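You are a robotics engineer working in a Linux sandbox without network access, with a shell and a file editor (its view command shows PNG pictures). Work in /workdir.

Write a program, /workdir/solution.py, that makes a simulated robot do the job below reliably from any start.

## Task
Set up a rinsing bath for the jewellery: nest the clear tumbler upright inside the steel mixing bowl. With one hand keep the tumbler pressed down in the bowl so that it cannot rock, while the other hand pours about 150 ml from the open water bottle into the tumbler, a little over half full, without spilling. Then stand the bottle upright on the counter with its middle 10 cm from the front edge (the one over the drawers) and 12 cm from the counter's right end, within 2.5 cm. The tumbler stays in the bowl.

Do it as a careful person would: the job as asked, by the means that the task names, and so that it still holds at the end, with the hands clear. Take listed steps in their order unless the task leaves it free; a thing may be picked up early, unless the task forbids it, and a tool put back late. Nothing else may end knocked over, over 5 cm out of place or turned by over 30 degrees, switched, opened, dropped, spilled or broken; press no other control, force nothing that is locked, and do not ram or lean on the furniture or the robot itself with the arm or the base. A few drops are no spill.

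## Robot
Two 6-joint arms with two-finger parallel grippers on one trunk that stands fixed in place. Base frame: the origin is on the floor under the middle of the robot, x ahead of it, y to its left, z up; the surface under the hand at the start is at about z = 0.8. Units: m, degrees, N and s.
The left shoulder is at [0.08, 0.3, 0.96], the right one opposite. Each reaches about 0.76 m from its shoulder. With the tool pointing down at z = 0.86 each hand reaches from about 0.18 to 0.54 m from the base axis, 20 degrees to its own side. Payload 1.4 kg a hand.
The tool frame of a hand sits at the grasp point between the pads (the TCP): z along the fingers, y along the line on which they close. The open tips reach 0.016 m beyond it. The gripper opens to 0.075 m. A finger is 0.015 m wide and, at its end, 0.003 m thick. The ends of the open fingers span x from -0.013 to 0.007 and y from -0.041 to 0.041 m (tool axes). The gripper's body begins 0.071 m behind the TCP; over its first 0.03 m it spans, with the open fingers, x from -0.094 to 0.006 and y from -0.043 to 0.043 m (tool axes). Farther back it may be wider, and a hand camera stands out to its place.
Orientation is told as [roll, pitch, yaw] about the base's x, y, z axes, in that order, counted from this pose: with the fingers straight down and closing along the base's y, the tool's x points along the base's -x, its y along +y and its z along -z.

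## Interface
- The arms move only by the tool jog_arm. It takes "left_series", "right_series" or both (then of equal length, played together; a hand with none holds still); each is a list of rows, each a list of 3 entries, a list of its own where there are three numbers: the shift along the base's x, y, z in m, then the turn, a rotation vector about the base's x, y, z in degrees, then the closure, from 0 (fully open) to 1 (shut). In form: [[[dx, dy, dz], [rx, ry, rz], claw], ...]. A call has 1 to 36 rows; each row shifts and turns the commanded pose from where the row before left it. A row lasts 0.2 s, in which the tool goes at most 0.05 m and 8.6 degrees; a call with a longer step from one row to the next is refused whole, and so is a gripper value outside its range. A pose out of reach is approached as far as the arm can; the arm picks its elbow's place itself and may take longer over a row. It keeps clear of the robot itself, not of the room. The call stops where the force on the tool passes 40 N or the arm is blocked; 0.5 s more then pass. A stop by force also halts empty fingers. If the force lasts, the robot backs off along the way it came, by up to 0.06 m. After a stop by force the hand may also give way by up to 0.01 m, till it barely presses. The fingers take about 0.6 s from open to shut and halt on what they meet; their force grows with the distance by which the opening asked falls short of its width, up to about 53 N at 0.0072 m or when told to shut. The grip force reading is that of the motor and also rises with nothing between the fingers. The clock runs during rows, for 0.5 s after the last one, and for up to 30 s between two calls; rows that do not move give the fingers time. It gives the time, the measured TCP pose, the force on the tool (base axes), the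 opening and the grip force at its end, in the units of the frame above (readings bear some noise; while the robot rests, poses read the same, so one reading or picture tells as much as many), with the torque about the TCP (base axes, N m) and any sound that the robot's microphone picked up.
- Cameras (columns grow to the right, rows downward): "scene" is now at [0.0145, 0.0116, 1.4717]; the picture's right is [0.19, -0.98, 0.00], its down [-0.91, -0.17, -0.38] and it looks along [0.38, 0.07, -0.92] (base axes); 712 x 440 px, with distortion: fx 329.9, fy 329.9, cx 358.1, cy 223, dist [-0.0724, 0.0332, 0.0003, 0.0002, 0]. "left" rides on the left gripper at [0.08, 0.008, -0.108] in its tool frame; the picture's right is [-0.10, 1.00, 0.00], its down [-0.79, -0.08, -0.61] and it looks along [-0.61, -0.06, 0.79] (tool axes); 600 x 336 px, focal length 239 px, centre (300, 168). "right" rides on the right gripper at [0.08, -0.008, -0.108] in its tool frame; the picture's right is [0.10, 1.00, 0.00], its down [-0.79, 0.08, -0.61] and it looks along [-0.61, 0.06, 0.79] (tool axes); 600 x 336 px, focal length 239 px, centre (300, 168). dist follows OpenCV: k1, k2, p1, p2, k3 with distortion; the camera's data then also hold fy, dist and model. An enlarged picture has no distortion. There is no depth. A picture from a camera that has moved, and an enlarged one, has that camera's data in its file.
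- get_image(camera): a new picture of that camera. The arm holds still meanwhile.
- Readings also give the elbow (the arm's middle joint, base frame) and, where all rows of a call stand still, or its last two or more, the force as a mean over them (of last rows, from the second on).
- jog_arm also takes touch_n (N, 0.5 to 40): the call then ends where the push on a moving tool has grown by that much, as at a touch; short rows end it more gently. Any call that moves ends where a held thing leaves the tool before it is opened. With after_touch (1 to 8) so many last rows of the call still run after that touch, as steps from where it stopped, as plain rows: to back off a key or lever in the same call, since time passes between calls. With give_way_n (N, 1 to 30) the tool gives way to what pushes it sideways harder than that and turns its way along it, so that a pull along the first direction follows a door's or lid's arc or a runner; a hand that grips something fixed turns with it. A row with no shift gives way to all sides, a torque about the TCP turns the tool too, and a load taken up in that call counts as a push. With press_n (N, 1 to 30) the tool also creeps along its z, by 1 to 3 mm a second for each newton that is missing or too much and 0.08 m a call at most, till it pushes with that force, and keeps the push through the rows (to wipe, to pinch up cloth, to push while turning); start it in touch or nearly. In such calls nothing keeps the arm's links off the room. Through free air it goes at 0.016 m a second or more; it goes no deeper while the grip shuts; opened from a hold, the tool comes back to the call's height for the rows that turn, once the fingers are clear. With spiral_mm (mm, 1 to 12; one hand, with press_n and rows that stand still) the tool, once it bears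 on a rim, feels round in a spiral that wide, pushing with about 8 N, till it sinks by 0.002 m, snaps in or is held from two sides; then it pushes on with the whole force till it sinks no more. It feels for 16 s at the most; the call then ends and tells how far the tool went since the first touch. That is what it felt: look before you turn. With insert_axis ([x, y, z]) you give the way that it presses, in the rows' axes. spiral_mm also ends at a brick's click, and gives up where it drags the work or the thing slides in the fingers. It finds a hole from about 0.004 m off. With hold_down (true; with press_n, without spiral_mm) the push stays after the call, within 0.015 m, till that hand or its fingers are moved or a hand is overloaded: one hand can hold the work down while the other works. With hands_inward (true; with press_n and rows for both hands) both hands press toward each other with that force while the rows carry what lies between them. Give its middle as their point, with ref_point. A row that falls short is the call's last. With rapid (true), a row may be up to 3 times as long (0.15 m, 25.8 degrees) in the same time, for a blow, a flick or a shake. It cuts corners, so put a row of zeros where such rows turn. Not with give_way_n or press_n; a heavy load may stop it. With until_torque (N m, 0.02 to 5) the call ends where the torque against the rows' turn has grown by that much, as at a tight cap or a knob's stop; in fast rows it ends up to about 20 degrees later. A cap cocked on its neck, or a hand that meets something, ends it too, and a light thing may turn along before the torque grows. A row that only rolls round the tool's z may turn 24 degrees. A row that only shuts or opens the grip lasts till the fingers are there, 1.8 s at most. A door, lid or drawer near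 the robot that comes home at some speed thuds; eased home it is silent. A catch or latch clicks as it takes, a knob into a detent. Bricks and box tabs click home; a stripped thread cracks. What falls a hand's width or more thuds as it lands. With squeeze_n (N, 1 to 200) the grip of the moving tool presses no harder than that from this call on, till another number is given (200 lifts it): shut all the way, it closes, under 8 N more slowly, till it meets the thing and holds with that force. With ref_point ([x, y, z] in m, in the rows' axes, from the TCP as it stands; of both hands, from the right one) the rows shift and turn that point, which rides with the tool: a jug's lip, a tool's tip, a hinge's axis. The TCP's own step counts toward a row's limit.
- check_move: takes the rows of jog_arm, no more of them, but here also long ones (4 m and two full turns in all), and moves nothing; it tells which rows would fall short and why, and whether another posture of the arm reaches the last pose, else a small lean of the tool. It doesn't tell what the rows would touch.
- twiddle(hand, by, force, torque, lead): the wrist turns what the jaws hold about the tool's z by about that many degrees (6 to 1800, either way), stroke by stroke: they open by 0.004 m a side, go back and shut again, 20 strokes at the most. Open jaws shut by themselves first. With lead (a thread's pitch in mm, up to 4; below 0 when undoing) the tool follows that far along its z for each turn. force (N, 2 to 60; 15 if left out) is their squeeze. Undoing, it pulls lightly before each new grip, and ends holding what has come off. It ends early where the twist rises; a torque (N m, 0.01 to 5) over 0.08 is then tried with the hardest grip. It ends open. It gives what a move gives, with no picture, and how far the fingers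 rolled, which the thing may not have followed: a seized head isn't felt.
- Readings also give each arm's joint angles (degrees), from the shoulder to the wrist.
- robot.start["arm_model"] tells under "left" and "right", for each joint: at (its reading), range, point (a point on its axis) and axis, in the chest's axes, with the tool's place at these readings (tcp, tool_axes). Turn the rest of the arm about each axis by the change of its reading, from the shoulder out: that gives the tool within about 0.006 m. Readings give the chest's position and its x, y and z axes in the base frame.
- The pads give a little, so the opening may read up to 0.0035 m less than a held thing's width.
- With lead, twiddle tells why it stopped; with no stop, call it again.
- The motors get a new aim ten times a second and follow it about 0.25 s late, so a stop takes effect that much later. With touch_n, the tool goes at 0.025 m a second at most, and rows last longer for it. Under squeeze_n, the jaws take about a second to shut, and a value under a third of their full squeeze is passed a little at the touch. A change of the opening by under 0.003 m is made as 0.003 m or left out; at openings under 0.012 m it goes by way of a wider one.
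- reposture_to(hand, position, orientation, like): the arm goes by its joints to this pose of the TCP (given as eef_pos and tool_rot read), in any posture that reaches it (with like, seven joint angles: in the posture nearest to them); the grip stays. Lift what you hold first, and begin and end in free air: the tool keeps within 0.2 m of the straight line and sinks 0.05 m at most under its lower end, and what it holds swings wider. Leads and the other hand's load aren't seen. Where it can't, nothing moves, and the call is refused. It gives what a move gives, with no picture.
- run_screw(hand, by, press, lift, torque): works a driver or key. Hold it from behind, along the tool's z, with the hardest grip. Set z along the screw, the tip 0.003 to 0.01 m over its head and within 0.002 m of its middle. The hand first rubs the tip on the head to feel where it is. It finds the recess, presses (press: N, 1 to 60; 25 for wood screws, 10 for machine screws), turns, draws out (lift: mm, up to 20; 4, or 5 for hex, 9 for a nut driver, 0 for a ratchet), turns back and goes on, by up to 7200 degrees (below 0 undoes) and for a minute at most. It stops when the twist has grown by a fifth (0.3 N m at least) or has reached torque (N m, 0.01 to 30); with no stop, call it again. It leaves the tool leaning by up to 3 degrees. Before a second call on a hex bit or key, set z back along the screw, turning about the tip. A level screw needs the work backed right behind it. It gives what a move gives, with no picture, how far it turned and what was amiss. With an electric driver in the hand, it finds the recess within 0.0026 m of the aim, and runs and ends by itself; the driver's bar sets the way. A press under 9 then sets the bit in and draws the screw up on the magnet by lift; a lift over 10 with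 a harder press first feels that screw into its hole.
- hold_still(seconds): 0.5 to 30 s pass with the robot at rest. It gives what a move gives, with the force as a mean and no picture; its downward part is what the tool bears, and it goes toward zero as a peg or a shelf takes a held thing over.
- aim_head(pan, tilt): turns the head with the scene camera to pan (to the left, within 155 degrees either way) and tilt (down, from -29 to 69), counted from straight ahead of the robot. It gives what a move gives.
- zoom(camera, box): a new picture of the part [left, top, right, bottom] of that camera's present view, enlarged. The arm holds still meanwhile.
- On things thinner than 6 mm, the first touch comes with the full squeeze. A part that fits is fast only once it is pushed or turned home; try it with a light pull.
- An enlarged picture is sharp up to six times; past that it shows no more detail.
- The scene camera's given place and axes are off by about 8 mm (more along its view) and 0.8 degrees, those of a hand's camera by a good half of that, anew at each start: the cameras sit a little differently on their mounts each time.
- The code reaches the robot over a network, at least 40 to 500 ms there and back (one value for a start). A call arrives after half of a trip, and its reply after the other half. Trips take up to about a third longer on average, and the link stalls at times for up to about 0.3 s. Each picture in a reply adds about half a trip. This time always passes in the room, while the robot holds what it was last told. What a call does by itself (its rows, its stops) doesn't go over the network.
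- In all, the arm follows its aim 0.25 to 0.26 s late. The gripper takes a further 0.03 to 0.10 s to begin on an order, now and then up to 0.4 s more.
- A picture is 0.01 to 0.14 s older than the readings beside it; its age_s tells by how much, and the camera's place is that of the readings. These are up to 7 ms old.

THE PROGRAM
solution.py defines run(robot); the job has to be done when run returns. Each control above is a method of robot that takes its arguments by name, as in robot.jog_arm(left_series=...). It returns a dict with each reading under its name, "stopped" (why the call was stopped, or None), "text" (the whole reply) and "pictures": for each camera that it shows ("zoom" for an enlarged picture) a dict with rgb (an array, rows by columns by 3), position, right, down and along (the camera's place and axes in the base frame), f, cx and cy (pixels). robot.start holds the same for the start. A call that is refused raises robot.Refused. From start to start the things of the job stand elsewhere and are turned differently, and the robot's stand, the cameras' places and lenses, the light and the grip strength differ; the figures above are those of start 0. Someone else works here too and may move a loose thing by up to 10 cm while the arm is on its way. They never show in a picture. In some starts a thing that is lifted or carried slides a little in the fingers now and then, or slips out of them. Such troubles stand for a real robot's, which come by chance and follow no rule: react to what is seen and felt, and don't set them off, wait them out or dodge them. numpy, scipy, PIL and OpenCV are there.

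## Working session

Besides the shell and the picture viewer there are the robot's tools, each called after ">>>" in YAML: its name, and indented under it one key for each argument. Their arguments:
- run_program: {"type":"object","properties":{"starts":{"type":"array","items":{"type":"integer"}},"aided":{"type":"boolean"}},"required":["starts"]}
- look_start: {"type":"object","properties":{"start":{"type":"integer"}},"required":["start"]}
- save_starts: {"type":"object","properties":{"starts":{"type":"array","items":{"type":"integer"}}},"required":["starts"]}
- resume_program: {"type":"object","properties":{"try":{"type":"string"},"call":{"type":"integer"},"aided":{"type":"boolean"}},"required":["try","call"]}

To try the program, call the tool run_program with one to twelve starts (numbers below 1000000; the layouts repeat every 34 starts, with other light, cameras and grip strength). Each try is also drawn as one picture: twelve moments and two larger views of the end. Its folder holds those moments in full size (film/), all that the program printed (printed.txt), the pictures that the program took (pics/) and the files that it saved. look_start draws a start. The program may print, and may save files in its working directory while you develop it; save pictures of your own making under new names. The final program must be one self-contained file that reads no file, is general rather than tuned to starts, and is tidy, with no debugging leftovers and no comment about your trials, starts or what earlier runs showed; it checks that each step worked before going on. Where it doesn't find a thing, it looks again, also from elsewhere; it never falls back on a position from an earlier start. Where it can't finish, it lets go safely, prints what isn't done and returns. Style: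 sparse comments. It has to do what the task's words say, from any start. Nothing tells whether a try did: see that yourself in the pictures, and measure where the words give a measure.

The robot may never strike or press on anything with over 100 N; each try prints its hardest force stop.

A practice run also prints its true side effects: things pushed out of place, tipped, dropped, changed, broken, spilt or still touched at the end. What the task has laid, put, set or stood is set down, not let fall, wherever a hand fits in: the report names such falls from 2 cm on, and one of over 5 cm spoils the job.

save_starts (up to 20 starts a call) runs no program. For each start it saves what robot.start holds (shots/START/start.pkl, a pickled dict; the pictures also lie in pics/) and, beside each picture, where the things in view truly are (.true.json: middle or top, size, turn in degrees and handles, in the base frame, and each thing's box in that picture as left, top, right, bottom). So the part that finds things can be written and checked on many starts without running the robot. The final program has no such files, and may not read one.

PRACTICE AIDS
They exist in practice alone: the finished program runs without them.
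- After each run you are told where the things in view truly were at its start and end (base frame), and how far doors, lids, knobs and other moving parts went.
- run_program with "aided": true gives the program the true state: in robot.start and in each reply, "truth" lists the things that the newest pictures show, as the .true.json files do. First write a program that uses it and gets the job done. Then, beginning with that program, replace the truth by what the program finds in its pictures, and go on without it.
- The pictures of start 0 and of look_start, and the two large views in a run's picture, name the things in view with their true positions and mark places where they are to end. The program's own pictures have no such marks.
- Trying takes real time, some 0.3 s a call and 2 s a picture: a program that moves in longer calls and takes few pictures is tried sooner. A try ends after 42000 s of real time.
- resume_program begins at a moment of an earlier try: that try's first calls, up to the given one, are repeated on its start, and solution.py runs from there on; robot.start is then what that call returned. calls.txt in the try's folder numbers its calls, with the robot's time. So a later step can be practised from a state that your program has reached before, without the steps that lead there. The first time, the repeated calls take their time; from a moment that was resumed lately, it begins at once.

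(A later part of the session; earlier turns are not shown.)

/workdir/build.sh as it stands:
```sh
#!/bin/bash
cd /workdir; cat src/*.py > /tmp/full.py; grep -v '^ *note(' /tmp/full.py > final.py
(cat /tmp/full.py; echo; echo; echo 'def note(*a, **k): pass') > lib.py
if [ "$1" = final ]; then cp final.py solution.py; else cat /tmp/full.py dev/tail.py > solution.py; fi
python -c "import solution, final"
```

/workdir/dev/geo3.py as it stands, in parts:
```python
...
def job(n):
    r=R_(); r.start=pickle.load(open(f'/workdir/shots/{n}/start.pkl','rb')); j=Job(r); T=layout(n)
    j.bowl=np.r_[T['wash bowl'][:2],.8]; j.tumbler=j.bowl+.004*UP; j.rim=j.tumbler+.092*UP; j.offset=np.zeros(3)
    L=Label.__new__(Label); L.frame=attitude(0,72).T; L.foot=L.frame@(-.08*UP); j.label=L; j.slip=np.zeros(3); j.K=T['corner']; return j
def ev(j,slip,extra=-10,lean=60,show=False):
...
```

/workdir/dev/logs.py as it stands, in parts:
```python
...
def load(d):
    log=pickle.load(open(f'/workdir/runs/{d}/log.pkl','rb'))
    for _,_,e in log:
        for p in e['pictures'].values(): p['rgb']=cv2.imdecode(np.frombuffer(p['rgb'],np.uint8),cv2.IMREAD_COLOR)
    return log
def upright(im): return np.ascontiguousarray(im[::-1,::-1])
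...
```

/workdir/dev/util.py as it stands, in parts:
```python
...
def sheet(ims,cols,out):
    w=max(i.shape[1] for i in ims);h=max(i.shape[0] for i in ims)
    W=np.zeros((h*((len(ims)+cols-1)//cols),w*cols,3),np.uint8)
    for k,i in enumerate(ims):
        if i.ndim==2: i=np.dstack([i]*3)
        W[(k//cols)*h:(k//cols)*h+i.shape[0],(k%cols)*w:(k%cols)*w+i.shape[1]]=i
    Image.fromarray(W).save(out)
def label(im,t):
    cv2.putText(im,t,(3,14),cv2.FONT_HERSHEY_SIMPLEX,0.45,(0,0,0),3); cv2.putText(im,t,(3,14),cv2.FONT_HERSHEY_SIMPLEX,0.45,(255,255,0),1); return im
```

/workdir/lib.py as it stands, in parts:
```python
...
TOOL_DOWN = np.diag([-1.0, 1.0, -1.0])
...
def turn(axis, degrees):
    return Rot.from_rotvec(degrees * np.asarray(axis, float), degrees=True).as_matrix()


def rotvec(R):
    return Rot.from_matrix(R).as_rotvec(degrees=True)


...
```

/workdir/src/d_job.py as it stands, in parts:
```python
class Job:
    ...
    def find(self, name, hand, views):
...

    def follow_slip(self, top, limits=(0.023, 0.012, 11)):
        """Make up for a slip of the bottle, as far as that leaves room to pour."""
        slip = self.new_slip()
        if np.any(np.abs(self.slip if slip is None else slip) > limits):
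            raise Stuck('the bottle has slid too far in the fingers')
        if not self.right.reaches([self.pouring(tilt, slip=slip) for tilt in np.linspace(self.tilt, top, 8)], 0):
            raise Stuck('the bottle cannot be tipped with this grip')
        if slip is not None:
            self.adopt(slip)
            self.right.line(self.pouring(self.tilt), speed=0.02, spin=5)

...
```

```bash
cd /workdir && cat > /tmp/g.py <<'E'
import sys; sys.path[:0]=['/workdir/dev','/workdir']
from geo3 import *
J=[job(n) for n in(25,7,15,18,14,24,0,2)]
ev(J[0],[-.021,0,-8],show=True)
for extra,lean in((-10,60),(-20,60),(-20,56)):
  for hd,tw in((99,-53),(105,-53),(99,-45),(99,-61),(105,-45)):
    Job.POUR_HEADING,Job.POUR_TWIST=hd,tw; out=[]
    for slip in([-.021,0,0],[-.021,0,-8],[-.01,0,-5]):
        X=np.array([ev(j,slip,extra,lean) for j in J]); out.append(f'{np.round(X[:,0]*1000).astype(int)} {np.round(X[X[:,0]>-.09,1:].min(0)*1000).astype(int) if (X[:,0]>-.09).any() else None}')
    print(extra,lean,hd,tw,*out)
E
python /tmp/g.py
```

```text
0 125 [-0.04   0.045 -0.015] [-0.09  -0.055 -0.066]
42 36 [-0.094  0.063 -0.066] [-0.056 -0.055 -0.066]
60 9 [-0.085  0.    -0.105] [-0.073 -0.055 -0.066]
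70 2 [-0.085 -0.    -0.105] [-0.056 -0.055 -0.066]
78 -3 [-0.085  0.    -0.105] [-0.056 -0.055 -0.066]
84 -6 [-0.085 -0.    -0.105] [-0.04  -0.055 -0.066]
88 -9 [-0.085  0.    -0.105] [-0.04  -0.055 -0.066]
-10 60 99 -53 [ 8  9  7 11 10 12 12  9] [13 12 27] [ -9  -5 -11   0  -4   0  -1  -6] [13  6 27] [ 5  9  5 13 10 14 11  9] [13 11 27]
-10 60 105 -53 [10 11  9 12 11 14 13 11] [12 12  6] [-5 -1 -7  4  0  6  3 -2] [12  6  6] [ 9 12  8 17 13 20 18 12] [12 11  6]
-10 60 99 -45 [ 3  6  2 10  7 12 11  6] [13 14 26] [-10  -8 -99  -4  -7  -5  -6  -8] [13 12 26] [  0   5 -99   9   6   9   6   4] [13 14 26]
-10 60 99 -61 [ 6  7  6  8  7 10  9  6] [14 10 27] [-7 -3 -8  2 -2  6  4 -4] [14  0 27] [ 8 12  6 17 13 21 19 11] [14  8 27]
-10 60 105 -45 [ 6  9  5 12 10 15 13  9] [12 14  7] [ -7  -5 -99  -1  -4   1  -1  -5] [12 12  7] [ 5  8  4 13  9 16 14  8] [12 14  7]
-20 60 99 -53 [10 12 10 14 12 15 14 11] [11 12 27] [-2  2 -4  6  3  3  1  1] [11  6 27] [ 7 14 10 19 15 18 14 14] [11 11 27]
-20 60 105 -53 [12 13 11 15 13 17 16 13] [ 9 12  6] [0 5 0 8 6 8 7 5] [9 6 6] [14 18 13 22 19 22 22 17] [ 9 11  6]
-20 60 99 -45 [ 8 11  7 14 12 16 15 11] [11 14 26] [ -7  -3 -99   1  -2  -3  -5  -3] [11 12 26] [  2  11 -99  15  12  12   9  10] [11 14 26]
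-20 60 99 -61 [ 7  9  7 11  9 13 12  9] [11 10 27] [ 0  4 -2  9  5 11 10  3] [11  0 27] [15 19 13 22 20 23 22 19] [11  8 27]
-20 60 105 -45 [11 13 10 16 14 17 17 13] [ 9 14  7] [ -4   1 -99   5   1   4   1   0] [ 9 12  7] [ 9 14 10 18 15 20 18 14] [ 9 14  7]
-20 56 99 -53 [5 6 4 7 6 8 7 6] [ 9 12 27] [-4 -1 -6  2  0  2  2 -1] [ 9  6 27] [10 13 10 17 14 16 14 13] [ 9 11 27]
-20 56 105 -53 [ 6  7  6  8  7 10  9  7] [ 8 12  6] [-1  2 -2  2  2  1  2  2] [8 6 6] [13 16 12 17 17 17 17 15] [ 8 11  6]
-20 56 99 -45 [8 8 7 9 9 9 9 8] [ 9 14 26] [ -6  -4 -99  -1  -3  -2  -3  -4] [ 9 12 26] [  3   8 -99  12   9  10   7   8] [ 9 14 26]
-20 56 99 -61 [6 6 6 7 6 8 7 6] [10 10 27] [ 0  3 -2  4  4  4  4  2] [10  0 27] [12 13 11 15 14 15 15 13] [10  8 27]
-20 56 105 -45 [ 8  9  8  9  9 10  9  9] [ 8 14  7] [ -3  -1 -99   2  -1   2   0  -2] [ 8 12  7] [ 8 11  7 15 12 15 14 11] [ 8 14  7]
```

```bash
cd /workdir && sed -i 's/limits=(0.023, 0.012, 11)/limits=(0.021, 0.012, 10)/' src/d_job.py && ./build.sh
```

```text
(no output)
```

>>> run_program:
  starts: [24,31,2,30,15,25]
  aided: true

```text
start 24: the program ran to its end; ended at 306 s after 144 calls; force stops 0; side effects: none; picture: runs/014_start24/film.png
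truly, at the start (base frame, m): tumbler middle [0.386, 0.196, 0.846], turned 164.0 degrees; wash bowl top [0.415, -0.014, 0.804], turned 85.0 degrees; water bottle middle [0.45, -0.299, 0.906], turned -150.0 degrees; counter packing end top [0.49, -0.03, 0.8], turned -90.0 degrees; lid middle [0.56, -0.25, 0.806], turned -90.0 degrees; receipt pad middle [0.665, 0.38, 0.802], turned -90.0 degrees; top right drawer middle [0.541, 0.431, 0.667], slid to 0.0 (shut 0.0, open 0.36); counter scale tare button middle [0.649, 0.14, 0.819], slid to -0.0 (shut 0.0, open 0.002); wash bowl middle [0.415, -0.014, 0.835], turned 85.0 degrees; ink pad middle [0.669, 0.505, 0.806], turned -90.0 degrees; clear key middle [0.647, 0.057, 0.815], slid to -0.0 (shut 0.0, open 0.002); counter scale middle [0.735, 0.195, 0.809], turned -90.0 degrees; ring box lid middle [0.669, -0.362, 0.84], turned to -0.0 degrees (shut 0.0, open 100.0); ring box middle [0.67, -0.362, 0.818], turned -90.0 degrees; 1 key middle [0.677, 0.057, 0.815], slid to -0.0 (shut 0.0, open 0.002); 0 key middle [0.647, 0.026, 0.815], slid to -0.0 (shut 0.0, open 0.002)
truly, at the end (base frame, m): tumbler middle [0.413, -0.017, 0.85], turned 152.0 degrees; wash bowl top [0.415, -0.014, 0.804], turned 85.0 degrees; water bottle middle [0.444, -0.281, 0.906], turned -156.0 degrees; counter packing end top [0.49, -0.03, 0.8], turned -90.0 degrees; wash bowl middle [0.415, -0.014, 0.835], turned 85.0 degrees; lid middle [0.56, -0.25, 0.806], turned -90.0 degrees; counter scale tare button middle [0.649, 0.14, 0.819], slid to -0.0 (shut 0.0, open 0.002)
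truly, parts that move: top right drawer slides from 0 (shut) to 360 (open) mm: 0 at the start, 0 to 0 on the way, 0 at the end; counter scale tare button slides from 0 (shut) to 2 (open) mm: -0 at the start, -0 to -0 on the way, -0 at the end; clear key slides from 0 (shut) to 2 (open) mm: -0 at the start, -0 to -0 on the way, -0 at the end; ring box lid turns from 0 (shut) to 100 (open) degrees: -0 at the start, -0 to -0 on the way, -0 at the end; 1 key slides from 0 (shut) to 2 (open) mm: -0 at the start, -0 to -0 on the way, -0 at the end; 0 key slides from 0 (shut) to 2 (open) mm: -0 at the start, -0 to -0 on the way, -0 at the end; long gift box lid turns from 0 (shut) to 100 (open) degrees: -0 at the start, -0 to -0 on the way, -0 at the end; plus key slides from 0 (shut) to 2 (open) mm: -0 at the start, -0 to -0 on the way, -0 at the end
Poured about 144 ml.
Done.

start 31: the program ran to its end; ended at 389 s after 177 calls; force stops 0; side effects: none; picture: runs/014_start31/film.png
truly, at the start (base frame, m): tumbler middle [0.554, 0.156, 0.846], turned 167.0 degrees; water bottle middle [0.439, -0.275, 0.906], turned -47.0 degrees; counter packing end top [0.54, -0.03, 0.8], turned -90.0 degrees; wash bowl middle [0.472, -0.103, 0.835], turned 168.0 degrees; lid middle [0.61, -0.25, 0.806], turned -90.0 degrees; top right drawer middle [0.591, 0.431, 0.667], slid to 0.0 (shut 0.0, open 0.36); receipt pad middle [0.715, 0.38, 0.802], turned -90.0 degrees; counter scale tare button middle [0.699, 0.14, 0.819], slid to -0.0 (shut 0.0, open 0.002); ink pad middle [0.719, 0.505, 0.806], turned -90.0 degrees; clear key middle [0.697, 0.057, 0.815], slid to -0.0 (shut 0.0, open 0.002); counter scale middle [0.785, 0.195, 0.809], turned -90.0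 degrees; 0 key middle [0.697, 0.026, 0.815], slid to -0.0 (shut 0.0, open 0.002); 1 key middle [0.727, 0.057, 0.815], slid to -0.0 (shut 0.0, open 0.002); rubber stamp middle [0.8, 0.385, 0.839], turned -90.0 degrees; ring box lid middle [0.719, -0.362, 0.84], turned to -0.0 degrees (shut 0.0, open 100.0); ring box middle [0.72, -0.362, 0.818], turned -90.0 degrees
truly, at the end (base frame, m): tumbler middle [0.47, -0.104, 0.85], turned 135.0 degrees; water bottle middle [0.491, -0.281, 0.906], turned -73.0 degrees; counter packing end top [0.54, -0.03, 0.8], turned -90.0 degrees; wash bowl middle [0.472, -0.103, 0.835], turned 168.0 degrees; lid middle [0.61, -0.25, 0.806], turned -90.0 degrees
truly, parts that move: top right drawer slides from 0 (shut) to 360 (open) mm: 0 at the start, 0 to 0 on the way, 0 at the end; counter scale tare button slides from 0 (shut) to 2 (open) mm: -0 at the start, -0 to -0 on the way, -0 at the end; clear key slides from 0 (shut) to 2 (open) mm: -0 at the start, -0 to -0 on the way, -0 at the end; 0 key slides from 0 (shut) to 2 (open) mm: -0 at the start, -0 to -0 on the way, -0 at the end; 1 key slides from 0 (shut) to 2 (open) mm: -0 at the start, -0 to -0 on the way, -0 at the end; ring box lid turns from 0 (shut) to 100 (open) degrees: -0 at the start, -0 to -0 on the way, -0 at the end; long gift box lid turns from 0 (shut) to 100 (open) degrees: -0 at the start, -0 to -0 on the way, -0 at the end; equals key slides from 0 (shut) to 2 (open) mm: -0 at the start, -0 to -0 on the way, -0 at the end
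Poured about 155 ml.
Done.

start 2: the program ran to its end; ended at 350 s after 148 calls; force stops 0; side effects: none; picture: runs/014_start2/film.png
truly, at the start (base frame, m): tumbler middle [0.599, 0.223, 0.846], turned 3.0 degrees; wash bowl top [0.613, 0.015, 0.804], turned -88.0 degrees; water bottle middle [0.647, -0.165, 0.906], turned -45.0 degrees; counter packing end top [0.59, -0.03, 0.8], turned -90.0 degrees; lid middle [0.66, -0.25, 0.806], turned -90.0 degrees; top right drawer middle [0.641, 0.431, 0.667], slid to 0.0 (shut 0.0, open 0.36); wash bowl middle [0.613, 0.015, 0.835], turned -88.0 degrees; ring box lid middle [0.769, -0.362, 0.84], turned to -0.0 degrees (shut 0.0, open 100.0); ring box middle [0.77, -0.362, 0.818], turned -90.0 degrees; long gift box lid middle [0.772, -0.195, 0.879], turned to -0.0 degrees (shut 0.0, open 100.0); receipt pad middle [0.765, 0.38, 0.802], turned -90.0 degrees; long gift box middle [0.772, -0.195, 0.837], turned -90.0 degrees; counter scale tare button middle [0.749, 0.14, 0.819], slid to -0.0 (shut 0.0, open 0.002); clear key middle [0.747, 0.057, 0.815], slid to -0.0 (shut 0.0, open 0.002); ink pad middle [0.769, 0.505, 0.806], turned -90.0 degrees; plus key middle [0.747, -0.036, 0.815], slid to -0.0 (shut 0.0, open 0.002)
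truly, at the end (base frame, m): tumbler middle [0.61, 0.013, 0.85], turned -3.0 degrees; wash bowl top [0.613, 0.015, 0.804], turned -88.0 degrees; water bottle middle [0.538, -0.28, 0.906], turned -55.0 degrees; counter packing end top [0.59, -0.03, 0.8], turned -90.0 degrees; wash bowl middle [0.613, 0.015, 0.835], turned -88.0 degrees
truly, parts that move: top right drawer slides from 0 (shut) to 360 (open) mm: 0 at the start, 0 to 0 on the way, 0 at the end; ring box lid turns from 0 (shut) to 100 (open) degrees: -0 at the start, -0 to -0 on the way, -0 at the end; long gift box lid turns from 0 (shut) to 100 (open) degrees: -0 at the start, -0 to -0 on the way, -0 at the end; counter scale tare button slides from 0 (shut) to 2 (open) mm: -0 at the start, -0 to -0 on the way, -0 at the end; clear key slides from 0 (shut) to 2 (open) mm: -0 at the start, -0 to -0 on the way, -0 at the end; plus key slides from 0 (shut) to 2 (open) mm: -0 at the start, -0 to -0 on the way, -0 at the end; 0 key slides from 0 (shut) to 2 (open) mm: -0 at the start, -0 to -0 on the way, -0 at the end; 1 key slides from 0 (shut) to 2 (open) mm: -0 at the start, -0 to -0 on the way, -0 at the end
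Poured about 157 ml.
Done.

start 30: the program ran to its end; ended at 667 s after 296 calls; force stops 0; side effects: none; picture: runs/014_start30/film.png
truly, at the start (base frame, m): tumbler middle [0.535, 0.217, 0.846], turned -116.0 degrees; wash bowl top [0.483, 0.029, 0.804], turned 140.0 degrees; water bottle middle [0.389, -0.273, 0.906], turned 78.0 degrees; counter packing end top [0.49, -0.08, 0.8], turned -90.0 degrees; lid middle [0.56, -0.3, 0.806], turned -90.0 degrees; long gift box lid middle [0.672, -0.245, 0.879], turned to -0.0 degrees (shut 0.0, open 100.0); long gift box middle [0.672, -0.245, 0.837], turned -90.0 degrees; plus key middle [0.647, -0.087, 0.815], slid to -0.0 (shut 0.0, open 0.002); top right drawer middle [0.541, 0.381, 0.667], slid to 0.0 (shut 0.0, open 0.36); receipt pad middle [0.665, 0.33, 0.802], turned -90.0 degrees; minus key middle [0.677, -0.087, 0.815], slid to -0.0 (shut 0.0, open 0.002); wash bowl middle [0.483, 0.029, 0.835], turned 140.0 degrees; equals key middle [0.647, -0.056, 0.815], slid to -0.0 (shut 0.0, open 0.002); times key middle [0.707, -0.087, 0.815], slid to -0.0 (shut 0.0, open 0.002); empty tape core middle [0.785, -0.395, 0.823], turned -90.0 degrees; 3 key middle [0.677, -0.056, 0.815], slid to -0.0 (shut 0.0, open 0.002)
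truly, at the end (base frame, m): tumbler middle [0.481, 0.029, 0.85], turned -107.0 degrees; water bottle middle [0.439, -0.332, 0.906], turned 66.0 degrees; counter packing end top [0.49, -0.08, 0.8], turned -90.0 degrees; wash bowl middle [0.483, 0.029, 0.835], turned 140.0 degrees; lid middle [0.56, -0.3, 0.806], turned -90.0 degrees; counter scale tare button middle [0.649, 0.09, 0.819], slid to -0.0 (shut 0.0, open 0.002)
truly, parts that move: long gift box lid turns from 0 (shut) to 100 (open) degrees: -0 at the start, -0 to -0 on the way, -0 at the end; plus key slides from 0 (shut) to 2 (open) mm: -0 at the start, -0 to -0 on the way, -0 at the end; top right drawer slides from 0 (shut) to 360 (open) mm: 0 at the start, 0 to 0 on the way, 0 at the end; minus key slides from 0 (shut) to 2 (open) mm: -0 at the start, -0 to -0 on the way, -0 at the end; equals key slides from 0 (shut) to 2 (open) mm: -0 at the start, -0 to -0 on the way, -0 at the end; times key slides from 0 (shut) to 2 (open) mm: -0 at the start, -0 to -0 on the way, -0 at the end; 3 key slides from 0 (shut) to 2 (open) mm: -0 at the start, -0 to -0 on the way, -0 at the end; 0 key slides from 0 (shut) to 2 (open) mm: -0 at the start, -0 to -0 on the way, -0 at the end
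the bowl is not where it was seen; trying again
the bowl is not where it was seen; trying again
the bowl is not where it was seen; trying again
the bowl is not where it was seen; trying again
the bowl is not where it was seen; trying again
the bottle has slid too far in the fingers; trying again
the bottle has slid too far in the fingers; trying again
Poured about 172 ml.
Done.

start 15: the program ran to its end; ended at 442 s after 176 calls; force stops 0; side effects: none; picture: runs/014_start15/film.png
truly, at the start (base frame, m): tumbler middle [0.473, 0.353, 0.846], turned -96.0 degrees; wash bowl top [0.564, 0.117, 0.804], turned -88.0 degrees; water bottle middle [0.441, -0.09, 0.906], turned 112.0 degrees; counter packing end top [0.54, 0.02, 0.8], turned -90.0 degrees; lid middle [0.61, -0.2, 0.806], turned -90.0 degrees; ring box lid middle [0.719, -0.312, 0.84], turned to -0.0 degrees (shut 0.0, open 100.0); ring box middle [0.72, -0.312, 0.818], turned -90.0 degrees; long gift box lid middle [0.722, -0.145, 0.879], turned to -0.0 degrees (shut 0.0, open 100.0); long gift box middle [0.722, -0.145, 0.837], turned -90.0 degrees; top right drawer middle [0.591, 0.481, 0.667], slid to 0.0 (shut 0.0, open 0.36); plus key middle [0.697, 0.013, 0.815], slid to -0.0 (shut 0.0, open 0.002); empty tape core middle [0.835, -0.295, 0.823], turned -90.0 degrees
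truly, at the end (base frame, m): tumbler middle [0.567, 0.115, 0.85], turned -106.0 degrees; wash bowl top [0.564, 0.117, 0.804], turned -88.0 degrees; water bottle middle [0.484, -0.237, 0.906], turned 100.0 degrees; counter packing end top [0.54, 0.02, 0.8], turned -90.0 degrees; wash bowl middle [0.564, 0.117, 0.835], turned -88.0 degrees; lid middle [0.61, -0.2, 0.806], turned -90.0 degrees
truly, parts that move: ring box lid turns from 0 (shut) to 100 (open) degrees: -0 at the start, -0 to -0 on the way, -0 at the end; long gift box lid turns from 0 (shut) to 100 (open) degrees: -0 at the start, -0 to -0 on the way, -0 at the end; top right drawer slides from 0 (shut) to 360 (open) mm: 0 at the start, 0 to 0 on the way, 0 at the end; plus key slides from 0 (shut) to 2 (open) mm: -0 at the start, -0 to -0 on the way, -0 at the end; counter scale tare button slides from 0 (shut) to 2 (open) mm: -0 at the start, -0 to -0 on the way, -0 at the end; clear key slides from 0 (shut) to 2 (open) mm: -0 at the start, -0 to -0 on the way, -0 at the end; 0 key slides from 0 (shut) to 2 (open) mm: -0 at the start, -0 to -0 on the way, -0 at the end; 1 key slides from 0 (shut) to 2 (open) mm: -0 at the start, -0 to -0 on the way, -0 at the end
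the tumbler is not where it was seen; trying again
Poured about 142 ml.
Done.

start 25: the program ran to its end; ended at 533 s after 223 calls; force stops 0; side effects: something was spilt; picture: runs/014_start25/film.png
truly, at the start (base frame, m): tumbler middle [0.587, 0.323, 0.846], turned -34.0 degrees; wash bowl top [0.486, 0.122, 0.804], turned 48.0 degrees; water bottle middle [0.48, -0.26, 0.906], turned -140.0 degrees; counter packing end top [0.54, 0.02, 0.8], turned -90.0 degrees; lid middle [0.61, -0.2, 0.806], turned -90.0 degrees; top right drawer middle [0.591, 0.481, 0.667], slid to 0.0 (shut 0.0, open 0.36); ring box lid middle [0.719, -0.312, 0.84], turned to -0.0 degrees (shut 0.0, open 100.0); ring box middle [0.72, -0.312, 0.818], turned -90.0 degrees; long gift box lid middle [0.722, -0.145, 0.879], turned to -0.0 degrees (shut 0.0, open 100.0); ink pad middle [0.719, 0.555, 0.806], turned -90.0 degrees
truly, at the end (base frame, m): tumbler middle [0.49, 0.12, 0.85], turned -73.0 degrees; wash bowl top [0.489, 0.121, 0.804], turned 49.0 degrees; water bottle middle [0.466, -0.24, 0.907], turned -164.0 degrees; counter packing end top [0.54, 0.02, 0.8], turned -90.0 degrees; wash bowl middle [0.489, 0.121, 0.835], turned 49.0 degrees; clear key middle [0.697, 0.107, 0.815], slid to -0.0 (shut 0.0, open 0.002); counter scale tare button middle [0.699, 0.19, 0.819], slid to -0.0 (shut 0.0, open 0.002); lid middle [0.61, -0.2, 0.806], turned -90.0 degrees; 0 key middle [0.697, 0.076, 0.815], slid to -0.0 (shut 0.0, open 0.002); equals key middle [0.697, 0.045, 0.815], slid to -0.0 (shut 0.0, open 0.002); 1 key middle [0.727, 0.107, 0.815], slid to -0.0 (shut 0.0, open 0.002); 2 key middle [0.727, 0.076, 0.815], slid to -0.0 (shut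 0.0, open 0.002); plus key middle [0.697, 0.014, 0.815], slid to -0.0 (shut 0.0, open 0.002); 3 key middle [0.727, 0.045, 0.815], slid to -0.0 (shut 0.0, open 0.002); 4 key middle [0.757, 0.107, 0.815], slid to -0.0 (shut 0.0, open 0.002); 5 key middle [0.757, 0.076, 0.815], slid to -0.0 (shut 0.0, open 0.002)
truly, parts that move: top right drawer slides from 0 (shut) to 360 (open) mm: 0 at the start, 0 to 0 on the way, 0 at the end; ring box lid turns from 0 (shut) to 100 (open) degrees: -0 at the start, -0 to -0 on the way, -0 at the end; long gift box lid turns from 0 (shut) to 100 (open) degrees: -0 at the start, -0 to -0 on the way, -0 at the end; counter scale tare button slides from 0 (shut) to 2 (open) mm: -0 at the start, -0 to -0 on the way, -0 at the end; clear key slides from 0 (shut) to 2 (open) mm: -0 at the start, -0 to -0 on the way, -0 at the end; 0 key slides from 0 (shut) to 2 (open) mm: -0 at the start, -0 to -0 on the way, -0 at the end; equals key slides from 0 (shut) to 2 (open) mm: -0 at the start, -0 to -0 on the way, -0 at the end; 1 key slides from 0 (shut) to 2 (open) mm: -0 at the start, -0 to -0 on the way, -0 at the end
the tumbler is not where it was seen; trying again
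the right hand was stopped: stopped in row 8 (right hand): the held thing left the tool; the commanded pose is now the measured one; trying again
the bottle is not where it was seen; trying again
the bottle is not where it was seen; trying again
the bottle is not where it was seen; trying again
the bottle is not where it was seen; trying again
the bottle is not where it was seen; trying again
Gave up: the bottle is not where it was seen. Not done: pouring 150 ml into the tumbler; standing the bottle at its place; checking that the tumbler stays in the bowl.
```

```bash
cd /workdir; for d in 25; do echo == $d; grep -v '  go ' runs/014_start$d/notes.txt | cut -c1-150 | head -75; done
```

```text
== 25
12 find 4.00 0.67 bowl[12,2,-9]
12 find 4.00 0.71 tumbler[11,16,0]
12 find 2.00 0.50 bottle[15,-6,1]
12 corner  corner[4,-8,0]
14 again 0.77 tumbler[7,-1,-3]
18 confirm 0.44 -4.75 7.50 1.25 tumbler[81,36,-2]
18 RETRY the tumbler is not where it was seen 
22 again 0.09 tumbler[104,11,-8]
22 wider 0.81 tumbler[6,-4,-3]
24 again 0.85 tumbler[4,-5,-3]
28 confirm 0.70 8.50 1.25 -4.75 tumbler[12,-3,-8]
32 pinched 8.50 tumbler[12,-3,-8]
35 heft 2.68 8.50
38 again 0.54 bowl[16,-3,-9]
38 wider 0.54 bowl[16,-3,-9]
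40 confirm 0.73 -9.25 1.50 4.50 bowl[7,-1,-4]
43 over  tumbler[7,-1,-6]t4
45 seated -1.60 1.43 -2.28 tumbler[7,-2,-6]t3
51 again 0.79 tumbler[9,-1,-2]
51 confirm 0.66 5.00 3.75 -3.50 bowl[12,3,-8]
51 nested -2.50 -4.25 10.00
55 confirm 0.63 -5.00 -4.75 2.50 bowl[7,-2,-5]
55 inbowl 0.78 tumbler[8,-1,-5]
59 pinched 6.90 tumbler[8,0,-2]
61 pressed -1.04 0.41 -1.90 -0.15 0.53 0.31 0.50 0.00 8.70 tumbler[8,0,-2]
63 again 0.49 bottle[11,-5,1]
63 wider 0.49 bottle[11,-5,1]
63 corner  corner[0,-8,0]
66 confirm 0.55 -1.75 0.00 -3.50 bottle[9,-5,-3]
68 confirm 0.45 3.50 2.00 2.00 bottle[12,-3,-1]
70 confirm 0.57 -3.00 2.00 0.25 bottle[9,-1,-1]
74 taken 61.2 5.30 bottle[10,-1,0]
75 RETRY the right hand was stopped: stopped in row 8 (right hand): the held thing left the tool; the commanded pose is now the measured one 
80 again 0.32 bottle[16,-1,-3]
80 wider 0.32 bottle[16,-1,-3]
80 find 1.00 0.32 bottle[15,-2,-2]
83 find 2.00 0.32 bottle[16,-2,-2]
86 find 3.00 0.32 bottle[16,-2,-2]
89 find 4.00 0.55 bottle[12,-4,4]
89 corner  corner[0,-8,0]
95 confirm 0.50 1.25 7.00 -5.75 bottle[13,3,-1]
100 confirm 0.33 -6.00 -4.75 -2.00 bottle[7,-1,-3]
100 RETRY the bottle is not where it was seen 
104 again 0.32 bottle[16,-1,-2]
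104 wider 0.32 bottle[16,-1,-2]
104 find 1.00 0.32 bottle[16,-1,-2]
107 find 2.00 0.32 bottle[17,-1,-2]
110 find 3.00 0.32 bottle[17,-1,-2]
113 find 4.00 0.54 bottle[11,-4,4]
113 corner  corner None
119 confirm 0.51 0.25 6.00 -6.50 bottle[11,1,-3]
124 confirm 0.32 -2.25 -2.00 0.25 bottle[9,-1,-2]
124 RETRY the bottle is not where it was seen 
128 again 0.33 bottle[18,-3,-3]
128 wider 0.33 bottle[18,-3,-3]
128 find 1.00 0.33 bottle[17,-2,-2]
131 find 2.00 0.33 bottle[17,-2,-2]
134 find 3.00 0.33 bottle[17,-2,-2]
137 find 4.00 0.54 bottle[10,-6,4]
137 corner  corner None
143 confirm 0.50 1.25 8.25 -6.50 bottle[11,3,-3]
148 confirm 0.34 -4.25 -5.00 -0.75 bottle[7,-2,-3]
153 confirm 0.31 1.50 0.00 1.50 bottle[9,-3,-2]
153 RETRY the bottle is not where it was seen 
157 again 0.33 bottle[16,-1,-4]
157 wider 0.33 bottle[16,-1,-4]
157 find 1.00 0.33 bottle[11,-2,-1]
160 find 2.00 0.33 bottle[11,-3,-1]
163 find 3.00 0.33 bottle[12,-3,-1]
166 find 4.00 0.53 bottle[12,-3,3]
166 corner  corner None
172 confirm 0.53 -0.75 3.50 -4.25 bottle[12,0,-1]
177 confirm 0.31 -2.50 -0.75 0.25 bottle[8,-1,-1]
177 RETRY the bottle is not where it was seen 
181 again 0.34 bottle[16,-3,-1]
```

View /workdir/runs/014_start25/film.png

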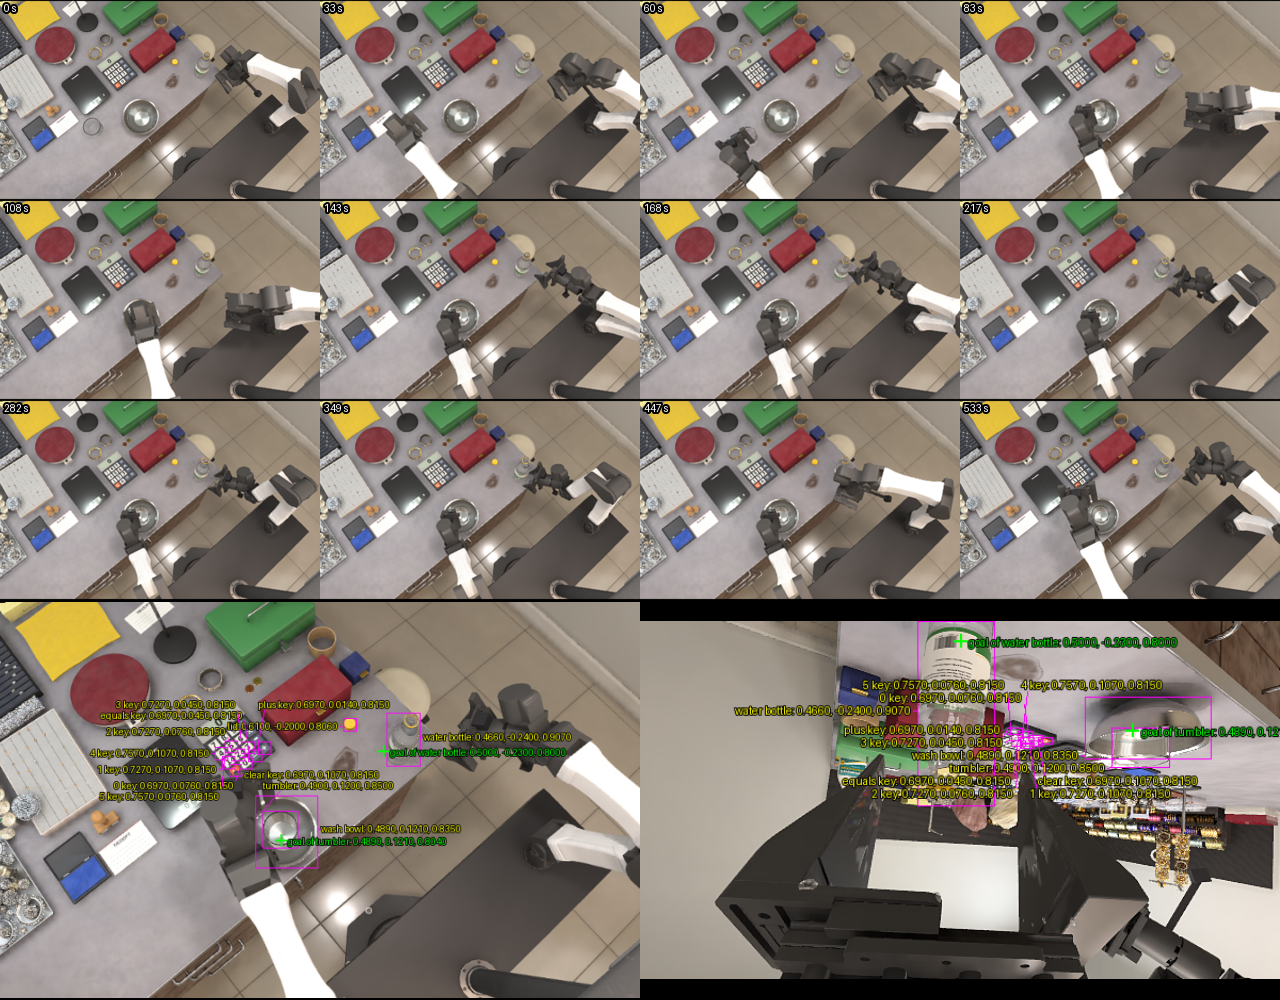

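```bash
cd /workdir && for d in runs/014_start*; do echo $d $(stat -c %y $d/solution.py $d/pics/$(ls $d/pics | head -1) $d/log.pkl | cut -c12-19); done; sed -n 72,79p runs/014_start25/calls.txt | cut -c1-100; python - <<'E'
import sys; sys.path[:0]=['dev','.']
from logs import *
log=load('014_start25')
for i in range(71,78):
    n,kw,e=log[i]; print(i,n,len(kw.get('right_series',[])),e.get('t'),e.get('right_eef_pos'),e.get('right_gripper_width'),e.get('right_finger_force'),[ (t['centre'],t['tilt']) for t in e.get('truth',[]) if t['name']=='water bottle'])
print(log[75][2]['text'][:260]); print([l for l in log[75][2]['text'].split('\n') if 'sound' in l or 'hear' in l])
sheet([label(upright(list(log[i][2]['pictures'].values())[0]['rgb']),str(i)) for i in(63,68,80,100)],2,'view/a.png')
E
```

```text
runs/014_start15 23:42:05 00:00:00 00:23:14
runs/014_start2 23:42:05 00:00:00 00:16:24
runs/014_start24 23:42:04 00:00:00 00:13:44
runs/014_start25 23:42:24 00:00:00 01:54:53
runs/014_start30 23:42:04 00:00:00 00:32:36
runs/014_start31 23:42:25 00:00:00 00:23:46
72 155.1 s jog_arm
73 155.4 s get_image
74 159.1 s jog_arm
75 162.6 s jog_arm
76 164.4 s jog_arm
77 167.6 s jog_arm
78 170.4 s jog_arm
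79 176.5 s jog_arm
71 jog_arm 7 153.1 [0.4886, -0.2594, 0.8727] 0.075 0.1 [([0.48, -0.26, 0.906], 0)]
72 jog_arm 3 155.1 [0.4895, -0.2595, 0.8719] 0.0612 29.8 [([0.48, -0.26, 0.907], 0)]
73 get_image 0 None None None None [([0.48, -0.26, 0.907], 0)]
74 jog_arm 13 159.1 [0.4836, -0.2595, 0.8847] 0.0612 29.5 [([0.474, -0.26, 0.918], 0)]
75 jog_arm 10 162.6 [0.5021, -0.2565, 1.0017] 0.0223 26.9 [([0.466, -0.25, 0.908], 5)]
76 jog_arm 3 164.4 [0.5019, -0.2557, 1.0018] 0.075 0.0 [([0.466, -0.242, 0.907], 0)]
77 jog_arm 12 167.6 [0.4195, -0.2642, 0.9613] 0.075 0.2 [([0.466, -0.241, 0.907], 0)]
t: 162.6
left_eef_pos: [0.5134, 0.1506, 0.8831]
left_tool_rot: [-5.4, -57.5, -26.6]
left_ft_force: [-1.3, 1.2, 0.3]
left_ft_torque: [-0.03, 0.06, -0.08]
left_gripper_width: 0.0067
left_finger_force: 43.1
left_joint angles: [13.2, 19.6, 0.0, 123.0, -18.6, 73.4,
[]
```

View /workdir/view/a.png

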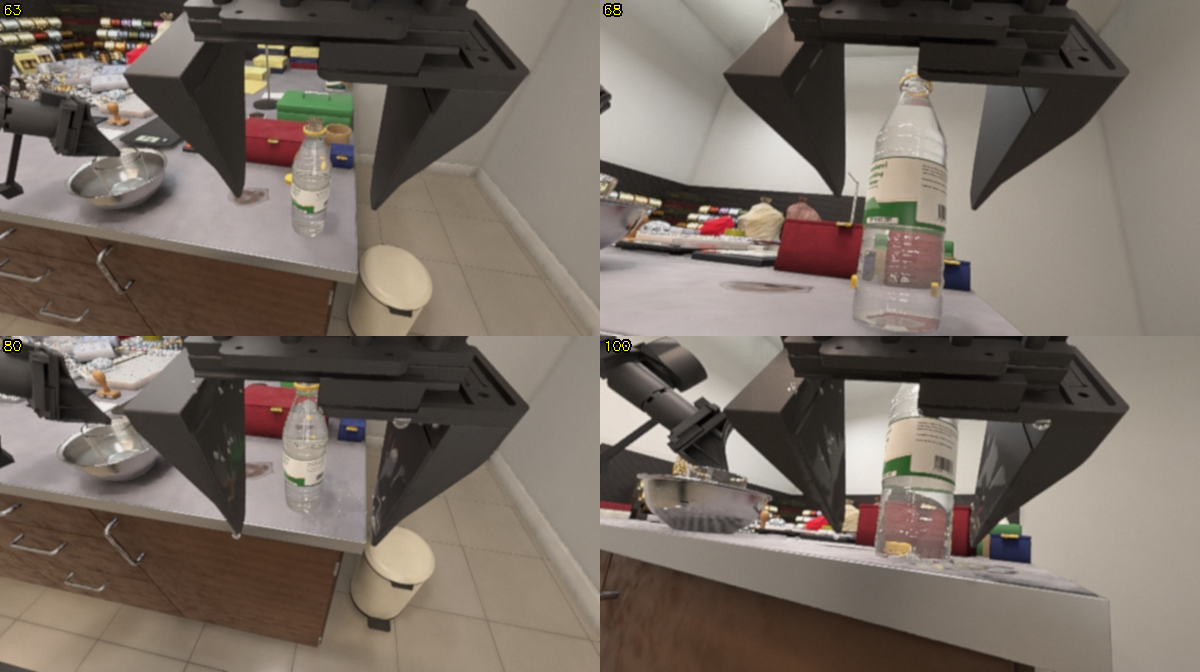

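```bash
cd /workdir && python - <<'E'
import sys; sys.path[:0]=['dev','.']
from logs import *; from lib import *
np.set_printoptions(precision=1,suppress=True)
log=load('014_start25'); e=log[75][2]
rd=lambda e:(np.array(e['right_eef_pos']),Rot.from_euler('xyz',e['right_tool_rot'],degrees=True).as_matrix()@TOOL_DOWN)
print(e['text'][e['text'].find('stopped'):][:200])
aim=rd(log[0][2])
for i in range(1,92):
    n,kw,e=log[i]
    if 'right_series' in kw:
        for k,(s,t,c) in enumerate(kw['right_series']):
            aim=aim[0]+s,turn(t,1)@aim[1]
            if i==75: print('   row',k+1,aim[0]*1000)
        p,R=rd(e)
        if i>70: print(i,'aim-meas',(aim[0]-p)*1000,rotvec(aim[1]@R.T),'meas',p*1000)
        if i==75: aim=p,R
E
for d in 24 30; do echo == $d; grep -v '  go \|corner\|find' runs/014_start$d/notes.txt | cut -c1-120 | awk -v d=$d 'd==24 && NR>14 || d==30 && (NR<12 || /label|POURED|RETRY|held|top|weigh|taken|STOOD|down/)'; done
```

```text
stopped in row 8 (right hand): the held thing left the tool; the commanded pose is now the measured one
71 aim-meas [ 1.1  1.2 -3. ] [-0.2  0.6  0.1] meas [ 488.6 -259.4  872.7]
72 aim-meas [ 0.2  1.3 -2.2] [-0.   0.4  0.1] meas [ 489.5 -259.5  871.9]
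74 aim-meas [23.4  3.3 48.1] [ 1.1 -9.5  0. ] meas [ 483.6 -259.5  884.7]
   row 1 [ 507.  -256.2  934.4]
   row 2 [ 506.8 -256.3  939.6]
   row 3 [ 506.3 -256.3  950.1]
   row 4 [ 505.5 -256.4  965.3]
   row 5 [ 504.6 -256.5  982.3]
   row 6 [ 503.7 -256.6  997.3]
   row 7 [ 503.1 -256.7 1007.6]
   row 8 [ 502.8 -256.7 1012.7]
   row 9 [ 502.7 -256.7 1014.3]
   row 10 [ 502.7 -256.7 1014.3]
75 aim-meas [ 0.6 -0.2 12.6] [ 0.1 -1.1 -0.3] meas [ 502.1 -256.5 1001.7]
76 aim-meas [ 0.2 -0.8 -0.1] [-0.   0.  -0.2] meas [ 501.9 -255.7 1001.8]
77 aim-meas [-2.5 -0.4 -1.5] [-0.   0.5 -0. ] meas [ 419.5 -264.2  961.3]
78 aim-meas [ 1.1 -0.4  1.8] [-0.1  0.2 -0.1] meas [ 404.5 -265.6 1006.6]
79 aim-meas [ 1.2 -0.9  1.4] [-0.  -0.  -0.1] meas [ 250.3 -281.6 1005.2]
81 aim-meas [ 0.3 -1.5 -2.8] [-0.2  0.5 -0. ] meas [ 236.1 -282.7  982.3]
82 aim-meas [ 0.4 -0.5 -1.3] [-0.2 -0.1 -0.1] meas [ 240.5 -241.7 1009.5]
84 aim-meas [ 0.1 -1.  -2.3] [-0.   0.2  0.1] meas [ 226.3 -242.5  981.5]
85 aim-meas [ 3.2 -2.6  0.1] [-0.  -0.5  0.1] meas [ 341.6 -370.7 1005.2]
87 aim-meas [-1.  -2.6 -1.9] [-0.3  0.6  0. ] meas [ 329.6 -369.2  980. ]
88 aim-meas [1.9 0.6 2.7] [ 0.3 -1.  -0.1] meas [ 320.3 -151.5 1006.9]
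90 aim-meas [-0.6 -2.1  0.3] [-0.1 -0.9  0.2] meas [ 371.8 -282.5  918.6]
91 aim-meas [ 1.9 -2.   0.8] [-0.1 -0.  -0.1] meas [ 373.4 -284.   927. ]
== 24
52 pressed -1.17 1.29 -3.01 -0.15 0.92 0.19 1.20 0.20 8.90 tumbler[-2,-5,4]
54 again 0.64 bottle[0,-1,2]
57 confirm 0.61 -5.75 -1.75 6.50 bottle[-6,-2,8]
60 confirm 0.59 4.25 2.75 3.25 bottle[-2,0,12]
63 confirm 0.65 -2.00 -0.25 1.00 bottle[-4,0,13]
67 taken 61.9 5.55 bottle[-4,1,15]t2
71     label 0.98 -0.50 -0.75 0.25
83     weigh 5.20 5.12
83 POURED 0.00
87 ring  seen-rim [-15,-115,89] seen-guess [-7,-11,-9] true [-11,-120,85] t43 tumbler t0
90 ring  None true [0,-111,93] t43 tumbler t0
93 ring  seen-rim [-12,-139,108] seen-guess [-7,-13,-7] true [-8,-139,101] t39 tumbler t0
95     label 0.90 -3.50 -2.13 1.00
98     label 0.88 -4.37 -3.12 1.75
100 top 81.0 81.0 1.50 -0.10 8.70 None true [11,-30,33] t83 tumbler t0
102     label 0.84 -4.37 -3.38 1.75
102 held 81.0 81.0 tumbler[-2,-5,4]
105     label 0.92 -3.62 -2.38 1.25
117     weigh 3.79 3.71
117 POURED 144.1
118     label 0.86 -5.37 -4.63 2.00
124     label 0.87 -5.12 -4.25 1.75
127 over  bottle[-6,3,13]t2
129 down -1.35 1.29 -1.82 bottle[-5,0,12]
134 again 0.58 bottle[-3,2,4]
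134 STOOD 3.50 0.75 -0.00
140 confirm 0.73 -1.75 -3.25 -1.00 tumbler[-5,-7,3]
142 end 
== 30
14 again 0.80 tumbler[0,-1,2]
18 confirm 0.61 7.75 -6.75 3.75 tumbler[8,-8,5]
22 pinched 7.90 tumbler[-2,0,4]t1
25 heft 2.97 7.20
28 again 0.65 bowl[10,-4,-5]
31 confirm 0.69 -12.2 -1.50 13.2 bowl[-2,-5,9]
34 over  tumbler[-7,-1,9]t7
36 seated -2.19 -0.05 1.89 tumbler[-6,-1,5]t7
42 again 0.81 tumbler[-2,-9,1]
42 confirm 0.67 -2.75 -3.75 -6.50 bowl[-6,-9,2]
42 nested 1.25 2.00 2.75
46 RETRY the bowl is not where it was seen 
54 RETRY the bowl is not where it was seen 
62 RETRY the bowl is not where it was seen 
70 RETRY the bowl is not where it was seen 
78 RETRY the bowl is not where it was seen 
107 taken 60.5 5.42 bottle[7,2,4]t2
111     label 0.89 -0.50 1.75 -6.25
124     weigh 5.36 5.35
124 POURED 0.00
134     label 0.80 -19.9 16.1 -7.75
134 RETRY the bottle has slid too far in the fingers 
136     label 0.74 -17.6 5.00 -11.2
141     label 0.71 -22.5 5.62 -12.5
145 down -2.04 0.51 -0.25 bottle[9,1,3]t2
161 taken 59.0 3.49 bottle[16,4,28]t1
165     label 0.78 -26.2 -11.8 1.00
165 RETRY the bottle has slid too far in the fingers 
166     label 0.78 -26.4 -11.9 1.25
172     label 0.75 -28.0 -11.9 -3.25
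176 down -0.73 -0.28 0.21 bottle[6,-1,1]t1
196 taken 60.1 5.49 bottle[6,-1,4]t2
200     label 0.96 0.00 0.00 -0.25
212     weigh 5.31 5.36
212 POURED 1.92
221     label 0.95 0.13 0.12 -0.50
223     label 0.93 0.63 0.50 -1.25
225 top 81.0 81.2 0.40 0.30 8.60 None true [5,-39,27] t81 tumbler t1
227     label 0.89 0.50 0.50 -1.25
227 held 81.2 81.0 tumbler[-1,-9,0]t1
230     label 0.96 -0.37 -0.25 0.00
242     weigh 4.30 4.35
242 POURED 105.0
248     label 0.93 0.50 1.13 -3.00
251     label 0.90 1.50 1.75 -4.50
253 top 83.0 83.0 -0.10 0.10 10.0 None true [6,-40,28] t83 tumbler t1
255     label 0.86 1.25 1.38 -4.25
255 held 83.0 83.0 tumbler[0,-9,0]t1
258     label 0.89 -1.62 2.75 -7.00
271     weigh 3.68 3.66
271 POURED 171.5
272     label 0.83 -9.62 2.25 -7.75
277     label 0.88 -9.62 2.38 -7.50
281 down 0.04 0.52 2.03 bottle[7,-1,2]t3
286 STOOD 6.50 1.25 -0.00
```

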